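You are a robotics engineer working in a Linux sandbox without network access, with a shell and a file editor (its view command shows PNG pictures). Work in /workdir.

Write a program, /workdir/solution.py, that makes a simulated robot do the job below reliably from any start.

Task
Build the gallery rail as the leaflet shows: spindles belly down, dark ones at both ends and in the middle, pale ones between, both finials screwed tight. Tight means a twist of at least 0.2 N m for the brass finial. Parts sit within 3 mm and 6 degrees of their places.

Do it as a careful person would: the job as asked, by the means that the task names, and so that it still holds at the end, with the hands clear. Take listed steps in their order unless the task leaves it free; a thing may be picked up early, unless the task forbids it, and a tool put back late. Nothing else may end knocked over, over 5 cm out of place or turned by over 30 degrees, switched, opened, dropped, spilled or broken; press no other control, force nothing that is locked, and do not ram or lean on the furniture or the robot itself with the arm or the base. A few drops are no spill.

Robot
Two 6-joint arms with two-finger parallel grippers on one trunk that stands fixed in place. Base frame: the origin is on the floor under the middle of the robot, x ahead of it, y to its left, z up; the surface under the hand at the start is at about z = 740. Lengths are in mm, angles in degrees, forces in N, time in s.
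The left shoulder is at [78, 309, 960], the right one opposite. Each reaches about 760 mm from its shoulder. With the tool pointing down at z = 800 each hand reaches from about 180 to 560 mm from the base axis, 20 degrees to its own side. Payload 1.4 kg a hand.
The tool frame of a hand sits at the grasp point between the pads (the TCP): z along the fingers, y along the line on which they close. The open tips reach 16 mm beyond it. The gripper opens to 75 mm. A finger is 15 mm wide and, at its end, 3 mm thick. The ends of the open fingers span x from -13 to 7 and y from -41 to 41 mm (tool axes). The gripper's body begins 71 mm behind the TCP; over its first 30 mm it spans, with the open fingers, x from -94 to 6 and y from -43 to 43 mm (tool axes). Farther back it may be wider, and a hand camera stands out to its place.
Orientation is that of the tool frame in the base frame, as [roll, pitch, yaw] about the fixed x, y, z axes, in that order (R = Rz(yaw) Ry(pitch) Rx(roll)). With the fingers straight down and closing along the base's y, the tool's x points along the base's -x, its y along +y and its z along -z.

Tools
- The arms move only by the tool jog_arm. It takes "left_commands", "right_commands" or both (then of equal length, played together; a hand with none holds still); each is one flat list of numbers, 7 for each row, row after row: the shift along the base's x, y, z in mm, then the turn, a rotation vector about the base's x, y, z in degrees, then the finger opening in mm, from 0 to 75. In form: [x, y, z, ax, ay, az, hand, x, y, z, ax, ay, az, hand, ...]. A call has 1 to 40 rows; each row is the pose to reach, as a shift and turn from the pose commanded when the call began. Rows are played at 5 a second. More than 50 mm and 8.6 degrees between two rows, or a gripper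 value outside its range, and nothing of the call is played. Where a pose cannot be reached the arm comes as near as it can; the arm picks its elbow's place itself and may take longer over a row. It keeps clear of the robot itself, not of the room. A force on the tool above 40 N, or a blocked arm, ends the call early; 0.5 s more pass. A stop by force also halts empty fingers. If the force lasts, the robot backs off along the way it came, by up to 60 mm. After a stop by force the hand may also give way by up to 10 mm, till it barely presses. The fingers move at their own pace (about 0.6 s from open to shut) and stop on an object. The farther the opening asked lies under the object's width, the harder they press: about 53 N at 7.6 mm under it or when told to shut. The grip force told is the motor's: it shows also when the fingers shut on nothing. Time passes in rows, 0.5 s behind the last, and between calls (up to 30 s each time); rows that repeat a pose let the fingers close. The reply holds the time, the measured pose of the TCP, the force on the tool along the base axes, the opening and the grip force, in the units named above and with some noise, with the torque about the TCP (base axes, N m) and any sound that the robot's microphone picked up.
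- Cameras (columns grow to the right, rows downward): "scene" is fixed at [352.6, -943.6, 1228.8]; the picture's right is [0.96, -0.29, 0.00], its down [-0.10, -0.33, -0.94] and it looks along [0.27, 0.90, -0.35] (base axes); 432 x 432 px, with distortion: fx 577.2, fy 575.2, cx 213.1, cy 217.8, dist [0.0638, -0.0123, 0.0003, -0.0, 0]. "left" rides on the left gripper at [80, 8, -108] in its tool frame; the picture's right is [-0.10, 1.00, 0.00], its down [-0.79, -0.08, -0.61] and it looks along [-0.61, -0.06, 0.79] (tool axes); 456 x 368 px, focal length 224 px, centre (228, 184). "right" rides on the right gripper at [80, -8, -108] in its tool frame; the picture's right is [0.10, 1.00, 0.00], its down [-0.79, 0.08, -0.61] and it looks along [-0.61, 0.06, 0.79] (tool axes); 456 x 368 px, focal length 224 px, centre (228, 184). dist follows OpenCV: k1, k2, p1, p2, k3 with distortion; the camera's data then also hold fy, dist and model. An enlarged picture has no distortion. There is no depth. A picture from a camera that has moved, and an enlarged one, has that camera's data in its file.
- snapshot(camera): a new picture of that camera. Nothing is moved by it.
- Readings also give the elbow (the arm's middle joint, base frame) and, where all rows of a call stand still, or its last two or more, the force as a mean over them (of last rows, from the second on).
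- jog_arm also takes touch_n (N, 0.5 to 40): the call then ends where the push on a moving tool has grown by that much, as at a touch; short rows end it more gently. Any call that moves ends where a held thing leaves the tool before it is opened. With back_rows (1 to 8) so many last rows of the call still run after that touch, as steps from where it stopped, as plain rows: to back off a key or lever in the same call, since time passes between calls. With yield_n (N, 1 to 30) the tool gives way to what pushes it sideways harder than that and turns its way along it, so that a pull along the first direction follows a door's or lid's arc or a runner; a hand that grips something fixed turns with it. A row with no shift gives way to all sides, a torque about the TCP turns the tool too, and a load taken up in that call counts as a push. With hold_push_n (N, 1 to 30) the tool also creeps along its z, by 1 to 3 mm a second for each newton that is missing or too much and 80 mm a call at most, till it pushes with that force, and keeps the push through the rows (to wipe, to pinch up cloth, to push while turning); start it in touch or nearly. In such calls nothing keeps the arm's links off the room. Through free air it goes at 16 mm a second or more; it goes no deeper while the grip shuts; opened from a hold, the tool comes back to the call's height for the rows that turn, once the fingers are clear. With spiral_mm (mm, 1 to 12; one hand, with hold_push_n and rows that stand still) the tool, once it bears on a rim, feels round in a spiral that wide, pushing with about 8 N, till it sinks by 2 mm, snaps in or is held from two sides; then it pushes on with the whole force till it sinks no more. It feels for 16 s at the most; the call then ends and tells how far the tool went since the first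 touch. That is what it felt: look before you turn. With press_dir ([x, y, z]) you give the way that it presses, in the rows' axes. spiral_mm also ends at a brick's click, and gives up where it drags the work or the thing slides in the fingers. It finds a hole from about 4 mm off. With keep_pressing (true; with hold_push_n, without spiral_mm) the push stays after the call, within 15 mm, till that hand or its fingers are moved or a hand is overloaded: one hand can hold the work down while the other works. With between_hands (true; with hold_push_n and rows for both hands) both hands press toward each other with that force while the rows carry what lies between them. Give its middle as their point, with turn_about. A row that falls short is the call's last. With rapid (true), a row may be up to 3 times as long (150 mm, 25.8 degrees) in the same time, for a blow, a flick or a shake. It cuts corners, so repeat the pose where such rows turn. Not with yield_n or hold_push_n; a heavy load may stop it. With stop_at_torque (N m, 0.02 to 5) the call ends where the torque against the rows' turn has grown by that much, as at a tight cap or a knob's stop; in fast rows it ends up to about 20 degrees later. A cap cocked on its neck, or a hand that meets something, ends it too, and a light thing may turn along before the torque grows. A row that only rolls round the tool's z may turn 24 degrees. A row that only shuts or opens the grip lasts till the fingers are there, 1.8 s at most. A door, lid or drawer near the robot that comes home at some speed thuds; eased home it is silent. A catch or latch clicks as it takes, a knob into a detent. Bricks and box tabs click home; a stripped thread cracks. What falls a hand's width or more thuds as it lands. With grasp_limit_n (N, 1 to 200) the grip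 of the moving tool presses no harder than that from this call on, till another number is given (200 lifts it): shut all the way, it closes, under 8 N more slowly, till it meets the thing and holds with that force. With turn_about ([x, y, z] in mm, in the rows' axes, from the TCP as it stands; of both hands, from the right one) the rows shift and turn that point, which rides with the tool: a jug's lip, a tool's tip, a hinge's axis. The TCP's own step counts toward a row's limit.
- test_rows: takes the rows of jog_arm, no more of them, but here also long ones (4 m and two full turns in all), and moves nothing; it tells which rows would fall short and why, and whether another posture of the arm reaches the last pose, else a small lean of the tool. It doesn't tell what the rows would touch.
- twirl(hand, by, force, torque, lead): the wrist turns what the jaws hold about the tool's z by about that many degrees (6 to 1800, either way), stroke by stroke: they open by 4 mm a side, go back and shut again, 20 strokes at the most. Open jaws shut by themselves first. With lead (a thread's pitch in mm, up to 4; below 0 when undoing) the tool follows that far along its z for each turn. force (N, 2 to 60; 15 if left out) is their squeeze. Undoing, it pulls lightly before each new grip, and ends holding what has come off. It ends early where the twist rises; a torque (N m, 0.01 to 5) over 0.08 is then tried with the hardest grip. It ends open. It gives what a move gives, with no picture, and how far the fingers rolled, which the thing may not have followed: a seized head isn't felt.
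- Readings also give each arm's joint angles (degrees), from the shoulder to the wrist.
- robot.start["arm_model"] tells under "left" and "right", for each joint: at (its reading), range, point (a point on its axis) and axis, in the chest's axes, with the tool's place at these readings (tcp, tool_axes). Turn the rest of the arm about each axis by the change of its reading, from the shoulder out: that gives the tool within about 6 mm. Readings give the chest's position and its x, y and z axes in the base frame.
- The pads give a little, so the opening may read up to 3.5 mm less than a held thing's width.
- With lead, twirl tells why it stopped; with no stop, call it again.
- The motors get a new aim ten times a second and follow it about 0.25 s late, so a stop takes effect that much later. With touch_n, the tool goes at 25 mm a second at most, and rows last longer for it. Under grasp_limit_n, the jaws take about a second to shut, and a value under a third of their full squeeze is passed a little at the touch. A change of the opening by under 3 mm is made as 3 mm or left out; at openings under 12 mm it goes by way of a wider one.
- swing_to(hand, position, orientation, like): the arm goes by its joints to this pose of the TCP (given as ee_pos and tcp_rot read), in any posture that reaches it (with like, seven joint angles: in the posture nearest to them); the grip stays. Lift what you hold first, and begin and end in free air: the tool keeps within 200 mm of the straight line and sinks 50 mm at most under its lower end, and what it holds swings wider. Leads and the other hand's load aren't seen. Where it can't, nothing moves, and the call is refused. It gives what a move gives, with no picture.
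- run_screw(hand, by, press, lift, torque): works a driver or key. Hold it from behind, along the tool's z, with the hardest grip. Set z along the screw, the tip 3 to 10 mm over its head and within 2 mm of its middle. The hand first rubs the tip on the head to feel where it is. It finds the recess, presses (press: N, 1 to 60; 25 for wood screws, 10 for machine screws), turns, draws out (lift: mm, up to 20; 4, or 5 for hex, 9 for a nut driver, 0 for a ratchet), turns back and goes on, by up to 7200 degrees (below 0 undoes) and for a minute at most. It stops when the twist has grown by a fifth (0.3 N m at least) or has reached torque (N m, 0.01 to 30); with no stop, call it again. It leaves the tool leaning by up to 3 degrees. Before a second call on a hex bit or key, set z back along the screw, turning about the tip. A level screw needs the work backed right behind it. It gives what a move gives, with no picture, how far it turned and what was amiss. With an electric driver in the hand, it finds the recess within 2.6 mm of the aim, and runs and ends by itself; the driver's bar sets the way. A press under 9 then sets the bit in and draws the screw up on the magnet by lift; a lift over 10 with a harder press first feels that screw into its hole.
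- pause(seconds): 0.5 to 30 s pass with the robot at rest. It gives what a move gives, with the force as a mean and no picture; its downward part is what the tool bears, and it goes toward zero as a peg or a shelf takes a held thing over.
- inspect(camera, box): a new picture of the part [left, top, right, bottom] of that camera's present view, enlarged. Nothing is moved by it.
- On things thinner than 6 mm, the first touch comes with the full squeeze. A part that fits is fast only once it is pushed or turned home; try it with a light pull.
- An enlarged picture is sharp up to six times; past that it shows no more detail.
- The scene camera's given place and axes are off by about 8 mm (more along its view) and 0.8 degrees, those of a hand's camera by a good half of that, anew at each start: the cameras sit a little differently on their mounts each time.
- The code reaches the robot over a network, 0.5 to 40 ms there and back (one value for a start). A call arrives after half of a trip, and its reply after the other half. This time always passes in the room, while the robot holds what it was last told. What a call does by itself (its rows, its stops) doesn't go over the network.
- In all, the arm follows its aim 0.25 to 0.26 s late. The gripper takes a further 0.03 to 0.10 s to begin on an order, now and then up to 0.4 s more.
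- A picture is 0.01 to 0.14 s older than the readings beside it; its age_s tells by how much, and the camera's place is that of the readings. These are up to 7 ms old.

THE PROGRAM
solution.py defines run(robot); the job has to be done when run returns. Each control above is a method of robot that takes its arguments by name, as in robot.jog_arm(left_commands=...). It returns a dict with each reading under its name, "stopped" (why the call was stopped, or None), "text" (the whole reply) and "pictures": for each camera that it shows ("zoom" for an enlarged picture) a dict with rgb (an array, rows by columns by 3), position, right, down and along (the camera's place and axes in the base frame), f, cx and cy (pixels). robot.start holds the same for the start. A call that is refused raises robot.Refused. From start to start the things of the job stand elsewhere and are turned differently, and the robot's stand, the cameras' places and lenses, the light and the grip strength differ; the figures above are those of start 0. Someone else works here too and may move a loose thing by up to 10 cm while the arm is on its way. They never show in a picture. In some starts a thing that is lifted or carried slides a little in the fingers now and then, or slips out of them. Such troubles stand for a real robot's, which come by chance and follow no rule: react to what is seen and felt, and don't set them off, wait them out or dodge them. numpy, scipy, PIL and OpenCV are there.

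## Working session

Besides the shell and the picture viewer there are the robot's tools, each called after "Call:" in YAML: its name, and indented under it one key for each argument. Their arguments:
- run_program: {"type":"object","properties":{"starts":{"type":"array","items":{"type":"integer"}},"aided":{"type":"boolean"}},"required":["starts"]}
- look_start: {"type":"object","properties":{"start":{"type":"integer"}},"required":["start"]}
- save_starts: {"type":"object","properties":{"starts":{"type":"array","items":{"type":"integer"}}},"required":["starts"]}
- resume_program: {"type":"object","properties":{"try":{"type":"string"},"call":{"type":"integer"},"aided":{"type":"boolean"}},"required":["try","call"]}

Start 0 reads:
time_s: 0.0
left_ee_pos: [284.3, 433.9, 1008.3]
left_tcp_rot: [178.8, 0.2, -179.9]
left_force: [0.1, 0.5, 0.2]
left_ft_torque: [0.02, 0.03, 0.0]
left_finger_gap: 75.0
left_grip_force: 0.2
left_joint angles: [-26.0, 5.7, 0.0, 92.2, 81.4, 90.9, -25.9]
left_elbow: [101.1, 320.2, 1223.0]
right_ee_pos: [238.2, -491.1, 1030.3]
right_tcp_rot: [-179.4, 0.1, -180.0]
right_force: [-0.3, 0.5, -0.9]
right_ft_torque: [-0.03, -0.02, -0.02]
right_finger_gap: 75.0
right_grip_force: 0.1
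right_joint angles: [-40.4, 5.1, 0.0, 87.8, 86.7, 90.4, -40.4]
right_elbow: [93.1, -327.9, 1223.0]
chest position: [-0.2, -0.0, 960.1]
chest axes: [[1.0, -0.0002, 0.0], [0.0002, 1.0, 0.0], [0.0, 0.0, 1.0]]
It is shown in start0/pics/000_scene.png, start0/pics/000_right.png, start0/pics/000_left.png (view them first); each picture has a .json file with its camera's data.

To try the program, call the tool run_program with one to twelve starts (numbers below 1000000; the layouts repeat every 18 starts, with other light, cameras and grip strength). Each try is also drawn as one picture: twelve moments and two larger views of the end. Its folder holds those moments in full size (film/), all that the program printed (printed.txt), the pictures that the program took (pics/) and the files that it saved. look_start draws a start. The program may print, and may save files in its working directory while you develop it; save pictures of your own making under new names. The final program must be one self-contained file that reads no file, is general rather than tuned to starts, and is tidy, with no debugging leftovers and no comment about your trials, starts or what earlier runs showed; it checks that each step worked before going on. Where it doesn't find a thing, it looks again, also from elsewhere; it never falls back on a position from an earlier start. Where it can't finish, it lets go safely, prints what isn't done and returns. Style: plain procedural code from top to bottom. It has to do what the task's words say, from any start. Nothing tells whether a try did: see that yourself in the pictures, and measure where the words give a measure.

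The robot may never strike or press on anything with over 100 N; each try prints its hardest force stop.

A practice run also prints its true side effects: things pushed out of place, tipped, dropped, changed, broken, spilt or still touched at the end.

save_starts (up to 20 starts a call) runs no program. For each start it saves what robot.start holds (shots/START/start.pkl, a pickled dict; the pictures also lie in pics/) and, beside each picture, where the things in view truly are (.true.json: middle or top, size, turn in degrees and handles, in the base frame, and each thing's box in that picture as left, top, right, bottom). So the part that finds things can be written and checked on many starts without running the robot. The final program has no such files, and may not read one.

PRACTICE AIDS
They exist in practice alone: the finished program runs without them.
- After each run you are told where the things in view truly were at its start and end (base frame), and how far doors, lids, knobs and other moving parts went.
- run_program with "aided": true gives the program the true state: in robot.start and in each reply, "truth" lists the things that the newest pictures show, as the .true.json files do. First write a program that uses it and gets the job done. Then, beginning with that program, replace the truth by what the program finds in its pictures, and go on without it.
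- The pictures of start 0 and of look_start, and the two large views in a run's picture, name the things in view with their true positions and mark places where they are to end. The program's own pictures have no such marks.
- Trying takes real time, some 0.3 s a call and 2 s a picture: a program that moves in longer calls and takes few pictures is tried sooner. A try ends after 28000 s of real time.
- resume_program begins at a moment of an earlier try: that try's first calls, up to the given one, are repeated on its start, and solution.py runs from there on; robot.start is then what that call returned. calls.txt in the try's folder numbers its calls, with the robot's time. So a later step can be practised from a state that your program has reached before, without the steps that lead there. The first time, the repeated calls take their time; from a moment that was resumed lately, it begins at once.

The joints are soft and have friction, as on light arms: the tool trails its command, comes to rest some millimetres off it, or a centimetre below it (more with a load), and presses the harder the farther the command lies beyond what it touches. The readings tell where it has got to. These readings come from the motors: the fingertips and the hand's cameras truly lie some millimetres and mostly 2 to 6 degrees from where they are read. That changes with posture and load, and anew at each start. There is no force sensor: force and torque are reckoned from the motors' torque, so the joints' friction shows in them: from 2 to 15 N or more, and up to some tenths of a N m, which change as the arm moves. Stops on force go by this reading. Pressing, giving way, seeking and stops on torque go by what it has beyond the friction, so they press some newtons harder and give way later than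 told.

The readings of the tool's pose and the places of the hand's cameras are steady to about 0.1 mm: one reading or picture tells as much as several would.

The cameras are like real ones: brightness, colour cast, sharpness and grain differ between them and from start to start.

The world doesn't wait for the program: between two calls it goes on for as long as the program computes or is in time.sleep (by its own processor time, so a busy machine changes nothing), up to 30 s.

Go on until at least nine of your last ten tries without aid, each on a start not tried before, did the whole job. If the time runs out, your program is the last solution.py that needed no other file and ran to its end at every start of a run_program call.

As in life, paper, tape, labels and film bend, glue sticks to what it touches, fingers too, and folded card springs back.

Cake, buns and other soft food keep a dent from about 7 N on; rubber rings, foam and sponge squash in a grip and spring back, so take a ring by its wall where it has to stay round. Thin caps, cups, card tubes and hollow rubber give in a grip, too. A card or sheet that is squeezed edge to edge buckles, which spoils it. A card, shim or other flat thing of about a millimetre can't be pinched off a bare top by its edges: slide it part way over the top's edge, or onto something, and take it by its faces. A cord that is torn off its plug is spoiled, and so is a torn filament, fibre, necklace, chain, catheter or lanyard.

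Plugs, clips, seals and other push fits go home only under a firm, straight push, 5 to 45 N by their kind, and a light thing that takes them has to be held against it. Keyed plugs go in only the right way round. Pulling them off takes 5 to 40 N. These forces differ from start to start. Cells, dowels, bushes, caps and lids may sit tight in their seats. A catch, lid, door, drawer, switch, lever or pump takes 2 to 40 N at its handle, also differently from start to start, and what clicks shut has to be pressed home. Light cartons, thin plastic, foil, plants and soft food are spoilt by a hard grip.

```bash
cd /workdir; ls -laR . | head -50; cat start0/pics/*.json; nproc; free -g; python3 -c "import numpy, scipy, cv2, PIL; print(numpy.__version__, scipy.__version__, cv2.__version__, PIL.__version__)"; python3 --version
```

```text
.:
total 16
drwxr-xr-x  4 agent agent 4096 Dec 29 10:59 .
drwxr-xr-x 22 root  root  4096 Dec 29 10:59 ..
drwxr-xr-x  2 agent agent 4096 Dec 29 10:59 pics
drwxr-xr-x  3 agent agent 4096 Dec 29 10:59 start0

./pics:
total 8
drwxr-xr-x 2 agent agent 4096 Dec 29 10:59 .
drwxr-xr-x 4 agent agent 4096 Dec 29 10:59 ..

./start0:
total 12
drwxr-xr-x 3 agent agent 4096 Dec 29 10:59 .
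drwxr-xr-x 4 agent agent 4096 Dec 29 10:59 ..
drwxr-xr-x 2 agent agent 4096 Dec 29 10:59 pics

./start0/pics:
total 760
drwxr-xr-x 2 agent agent   4096 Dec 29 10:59 .
drwxr-xr-x 3 agent agent   4096 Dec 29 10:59 ..
-rw-r--r-- 1 agent agent    197 Jan  1  1970 000_left.json
-rw-r--r-- 1 agent agent 242982 Jan  1  1970 000_left.png
-rw-r--r-- 1 agent agent    194 Jan  1  1970 000_right.json
-rw-r--r-- 1 agent agent 215028 Jan  1  1970 000_right.png
-rw-r--r-- 1 agent agent    273 Jan  1  1970 000_scene.json
-rw-r--r-- 1 agent agent 291371 Jan  1  1970 000_scene.png
{"position": [204.4, 439.1, 1116.3], "right": [0.0941, 0.9954, 0.0193], "down": [0.7853, -0.0861, 0.6131], "along": [0.6119, -0.0425, -0.7897], "f": 224.1, "cx": 228.0, "cy": 184.0, "age_s": 0.037}{"position": [158.6, -497.9, 1138.5], "right": [-0.0988, 0.995, -0.0118], "down": [0.7862, 0.0853, 0.612], "along": [0.61, 0.0512, -0.7907], "f": 224.1, "cx": 228.0, "cy": 184.0, "age_s": 0.033}{"position": [352.6, -943.6, 1228.8], "right": [0.9579, -0.2871, 0.0], "down": [-0.0993, -0.3314, -0.9383], "along": [0.2694, 0.8988, -0.3459], "f": 577.2, "cx": 213.1, "cy": 217.8, "fy": 575.2, "dist": [0.0638, -0.0123, 0.0003, -0.0, 0], "model": "radial", "age_s": 0.066}2
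               total        used        free      shared  buff/cache   available
Mem:               3           0           3           0           0           3
Swap:              0           0           0
2.3.5 1.16.1 4.12.0 12.3.0
Python 3.13.15
```

View /workdir/start0/pics/000_scene.png

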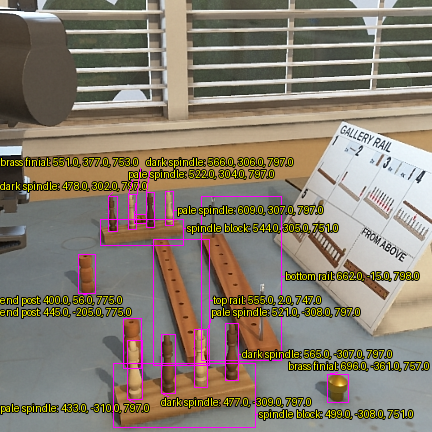

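View /workdir/start0/pics/000_right.png

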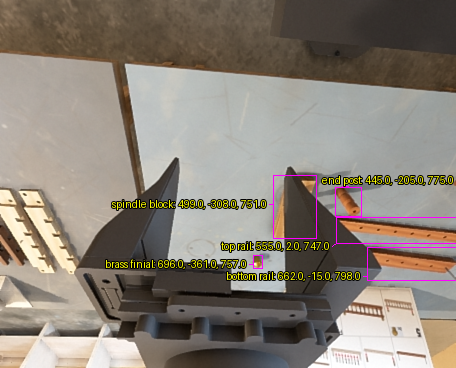

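View /workdir/start0/pics/000_left.png

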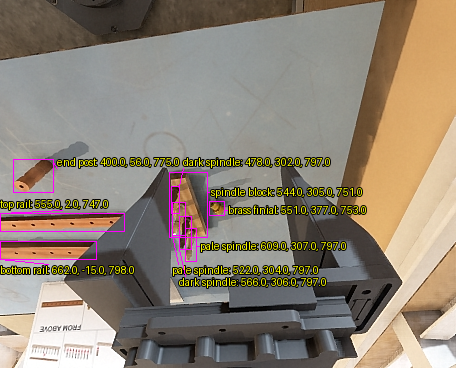

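Call:
save_starts:
  starts: [0,1,2,3,4,5,6,7,8,9,10,11,12,13,14,15,16,17]

```text
shots/0: start.pkl, pics/000_scene.true.json, pics/000_right.true.json, pics/000_left.true.json
shots/1: start.pkl, pics/000_scene.true.json, pics/000_right.true.json, pics/000_left.true.json
shots/2: start.pkl, pics/000_scene.true.json, pics/000_right.true.json, pics/000_left.true.json
shots/3: start.pkl, pics/000_scene.true.json, pics/000_right.true.json, pics/000_left.true.json
shots/4: start.pkl, pics/000_scene.true.json, pics/000_right.true.json, pics/000_left.true.json
shots/5: start.pkl, pics/000_scene.true.json, pics/000_right.true.json, pics/000_left.true.json
shots/6: start.pkl, pics/000_scene.true.json, pics/000_right.true.json, pics/000_left.true.json
shots/7: start.pkl, pics/000_scene.true.json, pics/000_right.true.json, pics/000_left.true.json
shots/8: start.pkl, pics/000_scene.true.json, pics/000_right.true.json, pics/000_left.true.json
shots/9: start.pkl, pics/000_scene.true.json, pics/000_right.true.json, pics/000_left.true.json
shots/10: start.pkl, pics/000_scene.true.json, pics/000_right.true.json, pics/000_left.true.json
shots/11: start.pkl, pics/000_scene.true.json, pics/000_right.true.json, pics/000_left.true.json
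shots/12: start.pkl, pics/000_scene.true.json, pics/000_right.true.json, pics/000_left.true.json
shots/13: start.pkl, pics/000_scene.true.json, pics/000_right.true.json, pics/000_left.true.json
shots/14: start.pkl, pics/000_scene.true.json, pics/000_right.true.json, pics/000_left.true.json
shots/15: start.pkl, pics/000_scene.true.json, pics/000_right.true.json, pics/000_left.true.json
shots/16: start.pkl, pics/000_scene.true.json, pics/000_right.true.json, pics/000_left.true.json
shots/17: start.pkl, pics/000_scene.true.json, pics/000_right.true.json, pics/000_left.true.json
```

Call:
look_start:
  start: 1

```text
time_s: 0.0
left_ee_pos: [282.2, 435.7, 1008.2]
left_tcp_rot: [179.2, 0.3, -179.8]
left_force: [0.1, -0.5, 0.4]
left_ft_torque: [0.01, -0.01, 0.03]
left_finger_gap: 75.0
left_grip_force: 0.1
left_joint angles: [-26.7, 5.5, 0.0, 92.3, 81.6, 90.6, -26.5]
left_elbow: [100.9, 320.1, 1222.9]
right_ee_pos: [324.6, -224.8, 1010.0]
right_tcp_rot: [179.6, 0.1, 179.9]
right_force: [-0.9, -0.3, 0.0]
right_ft_torque: [-0.01, 0.02, 0.02]
right_finger_gap: 75.0
right_grip_force: 0.0
right_joint angles: [13.5, 10.1, 0.0, 86.7, 83.0, 89.6, 13.6]
right_elbow: [124.8, -285.1, 1219.9]
chest position: [-0.0, 0.1, 960.1]
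chest axes: [[1.0, -0.0002, 0.0], [0.0002, 1.0, 0.0], [0.0, 0.0, 1.0]]
pictures: runs/002_start1/pics/000_scene.png, runs/002_start1/pics/000_right.png, runs/002_start1/pics/000_left.png
```

```bash
cd /workdir; ls -R shots/0 runs; cat shots/0/pics/000_scene.true.json; python3 -c "
import pickle
d=pickle.load(open('shots/0/start.pkl','rb'))
for k,v in d.items():
    if k!='pictures': print(k,':',v)
    else:
        for c,p in v.items(): print(c,{a:(b.shape if a=='rgb' else b) for a,b in p.items()})
"
```

```text
runs:
002_start1

runs/002_start1:
pics

runs/002_start1/pics:
000_left.json
000_left.png
000_right.json
000_right.png
000_scene.json
000_scene.png

shots/0:
pics
start.pkl

shots/0/pics:
000_left.json
000_left.png
000_left.true.json
000_right.json
000_right.png
000_right.true.json
000_scene.json
000_scene.png
000_scene.true.json
{"time_s": 0.0, "things": [{"name": "bottom rail", "centre": [662.0, -15.0, 798.0], "size": [470.0, 50.0, 115.0], "yaw": -96.0, "tilt": 0, "foot_top_z": [740.0, 855.0], "box": [201, 196, 281, 360]}, {"name": "top rail", "centre": [555.0, 2.0, 747.0], "size": [470.0, 32.0, 14.0], "yaw": -94.0, "tilt": 0, "foot_top_z": [740.0, 754.0], "box": [153, 239, 209, 365]}, {"name": "end post", "centre": [400.0, 56.0, 775.0], "size": [24.0, 24.0, 70.0], "yaw": 37.0, "tilt": 0, "foot_top_z": [740.0, 810.0], "box": [78, 254, 95, 293]}, {"name": "end post", "centre": [445.0, -205.0, 775.0], "size": [24.0, 24.0, 70.0], "yaw": 162.0, "tilt": 0, "foot_top_z": [740.0, 810.0], "box": [123, 318, 141, 368]}, {"name": "dark spindle", "centre": [478.0, 302.0, 797.0], "size": [18.0, 18.0, 94.0], "yaw": -88.0, "tilt": 0, "foot_top_z": [750.0, 844.0], "box": [108, 196, 117, 231]}, {"name": "pale spindle", "centre": [522.0, 304.0, 797.0], "size": [18.0, 18.0, 94.0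], "yaw": -88.0, "tilt": 0, "foot_top_z": [750.0, 844.0], "box": [128, 194, 136, 229]}, {"name": "pale spindle", "centre": [521.0, -308.0, 797.0], "size": [18.0, 18.0, 94.0], "yaw": -89.0, "tilt": 0, "foot_top_z": [750.0, 844.0], "box": [194, 329, 207, 387]}, {"name": "dark spindle", "centre": [477.0, -309.0, 797.0], "size": [18.0, 18.0, 94.0], "yaw": -89.0, "tilt": 0, "foot_top_z": [750.0, 844.0], "box": [161, 334, 175, 393]}, {"name": "dark spindle", "centre": [566.0, 306.0, 797.0], "size": [18.0, 18.0, 94.0], "yaw": -88.0, "tilt": 0, "foot_top_z": [750.0, 844.0], "box": [146, 192, 154, 227]}, {"name": "pale spindle", "centre": [433.0, -310.0, 797.0], "size": [18.0, 18.0, 94.0], "yaw": -89.0, "tilt": 0, "foot_top_z": [750.0, 844.0], "box": [127, 340, 142, 399]}, {"name": "pale spindle", "centre": [609.0, 307.0, 797.0], "size": [18.0, 18.0, 94.0], "yaw": -88.0, "tilt": 0, "foot_top_z": [750.0, 844.0], "box": [165, 191, 173, 225]}, {"name": "dark spindle", "centre": [565.0, -307.0, 797.0], "size": [18.0, 18.0, 94.0], "yaw": -89.0, "tilt": 0, "foot_top_z": [750.0, 844.0], "box": [225, 323, 238, 380]}, {"name": "brass finial", "centre": [551.0, 377.0, 753.0], "size": [26.0, 26.0, 35.0], "yaw": 33.0, "tilt": 92, "foot_top_z": [739.0, 767.0], "box": [134, 214, 146, 223]}, {"name": "brass finial", "centre": [696.0, -361.0, 757.0], "size": [26.0, 26.0, 35.0], "yaw": -68.0, "tilt": 0, "foot_top_z": [740.0, 775.0], "box": [327, 374, 348, 402]}, {"name": "spindle block", "centre": [544.0, 305.0, 751.0], "size": [56.0, 180.0, 22.0], "yaw": -88.0, "tilt": 0, "foot_top_z": [740.0, 762.0], "box": [100, 219, 183, 245]}, {"name": "spindle block", "centre": [499.0, -308.0, 751.0], "size": [56.0, 180.0, 22.0], "yaw": -89.0, "tilt": 0, "foot_top_z": [740.0, 762.0], "box": [113, 363, 255,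 427]}]}stopped : None
text : time_s: 0.0
left_ee_pos: [284.3, 433.9, 1008.3]
left_tcp_rot: [178.8, 0.2, -179.9]
left_force: [0.1, 0.5, 0.2]
left_ft_torque: [0.02, 0.03, 0.0]
left_finger_gap: 75.0
left_grip_force: 0.2
left_joint angles: [-26.0, 5.7, 0.0, 92.2, 81.4, 90.9, -25.9]
left_elbow: [101.1, 320.2, 1223.0]
right_ee_pos: [238.2, -491.1, 1030.3]
right_tcp_rot: [-179.4, 0.1, -180.0]
right_force: [-0.3, 0.5, -0.9]
right_ft_torque: [-0.03, -0.02, -0.02]
right_finger_gap: 75.0
right_grip_force: 0.1
right_joint angles: [-40.4, 5.1, 0.0, 87.8, 86.7, 90.4, -40.4]
right_elbow: [93.1, -327.9, 1223.0]
chest position: [-0.2, -0.0, 960.1]
chest axes: [[1.0, -0.0002, 0.0], [0.0002, 1.0, 0.0], [0.0, 0.0, 1.0]]
time_s : 0.0
left_ee_pos : [284.3, 433.9, 1008.3]
left_tcp_rot : [178.8, 0.2, -179.9]
left_force : [0.1, 0.5, 0.2]
left_ft_torque : [0.02, 0.03, 0.0]
left_finger_gap : 75.0
left_grip_force : 0.2
left_joint angles : [-26.0, 5.7, 0.0, 92.2, 81.4, 90.9, -25.9]
left_elbow : [101.1, 320.2, 1223.0]
right_ee_pos : [238.2, -491.1, 1030.3]
right_tcp_rot : [-179.4, 0.1, -180.0]
right_force : [-0.3, 0.5, -0.9]
right_ft_torque : [-0.03, -0.02, -0.02]
right_finger_gap : 75.0
right_grip_force : 0.1
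right_joint angles : [-40.4, 5.1, 0.0, 87.8, 86.7, 90.4, -40.4]
right_elbow : [93.1, -327.9, 1223.0]
chest position : [-0.2, -0.0, 960.1]
chest axes : [[1.0, -0.0002, 0.0], [0.0002, 1.0, 0.0], [0.0, 0.0, 1.0]]
scene {'position': array([ 352.6, -943.6, 1228.8]), 'right': array([ 0.9579, -0.2871,  0.    ]), 'down': array([-0.0993, -0.3314, -0.9383]), 'along': array([ 0.2694,  0.8988, -0.3459]), 'f': 577.2, 'cx': 213.1, 'cy': 217.8, 'fy': 575.2, 'dist': array([ 0.0638, -0.0123,  0.0003, -0.    ,  0.    ]), 'model': 'radial', 'age_s': 0.066, 'rgb': (432, 432, 3)}
right {'position': array([ 158.6, -497.9, 1138.5]), 'right': array([-0.0988,  0.995 , -0.0118]), 'down': array([0.7862, 0.0853, 0.612 ]), 'along': array([ 0.61  ,  0.0512, -0.7907]), 'f': 224.1, 'cx': 228.0, 'cy': 184.0, 'age_s': 0.033, 'rgb': (368, 456, 3)}
left {'position': array([ 204.4,  439.1, 1116.3]), 'right': array([0.0941, 0.9954, 0.0193]), 'down': array([ 0.7853, -0.0861,  0.6131]), 'along': array([ 0.6119, -0.0425, -0.7897]), 'f': 224.1, 'cx': 228.0, 'cy': 184.0, 'age_s': 0.037, 'rgb': (368, 456, 3)}
arm_model : {'left': {'at': [-26.01, 5.67, 0.0, 92.2, 81.44, 90.95, -25.91], 'range': [[-148.0, 173.0], [-88.0, 118.0], [0.0, 0.0], [2.0, 175.0], [-88.0, 88.0], [2.0, 178.0], [-118.0, 118.0]], 'point': [[60.0, 300.0, -40.9], [78.0, 308.7, 0.0], [78.0, 308.7, 0.0], [101.4, 320.2, 262.7], [326.9, 430.2, 288.6], [363.2, 448.0, 215.1], [327.8, 431.4, 179.3]], 'axis': [[0.0, 0.0, -1.0], [-0.4386, 0.8987, 0.0], [0.0, 0.0, 0.0], [-0.4386, 0.8987, 0.0], [-0.4386, 0.8987, 0.0], [0.8986, 0.4386, 0.012], [-0.0035, -0.0201, 0.9998]], 'slides': [False, False, False, False, False, False, False], 'tcp': [284.3, 433.9, 48.2], 'tool_axes': [[-1.0, -0.0019, -0.0035], [-0.002, 0.9998, 0.0201], [0.0035, 0.0201, -0.9998]]}, 'right':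 {'at': [-40.45, 5.1, 0.0, 87.76, 86.69, 90.42, -40.44], 'range': [[-148.0, 173.0], [-88.0, 118.0], [0.0, 0.0], [2.0, 175.0], [-88.0, 88.0], [2.0, 178.0], [-118.0, 118.0]], 'point': [[60.0, -300.0, -40.9], [75.2, -313.0, 0.0], [75.2, -313.0, 0.0], [93.1, -328.2, 263.0], [281.6, -488.9, 310.7], [312.1, -514.9, 237.0], [282.0, -489.6, 201.4]], 'axis': [[0.0, 0.0, 1.0], [0.6488, 0.761, 0.0], [0.0, 0.0, 0.0], [0.6488, 0.761, 0.0], [0.6488, 0.761, 0.0], [-0.761, 0.6488, -0.0079], [0.0012, -0.0107, -0.9999]], 'slides': [False, False, False, False, False, False, False], 'tcp': [238.2, -491.0, 70.3], 'tool_axes': [[-1.0, 0.0003, -0.0012], [0.0003, 0.9999, -0.0107], [0.0012, -0.0107, -0.9999]]}}
```

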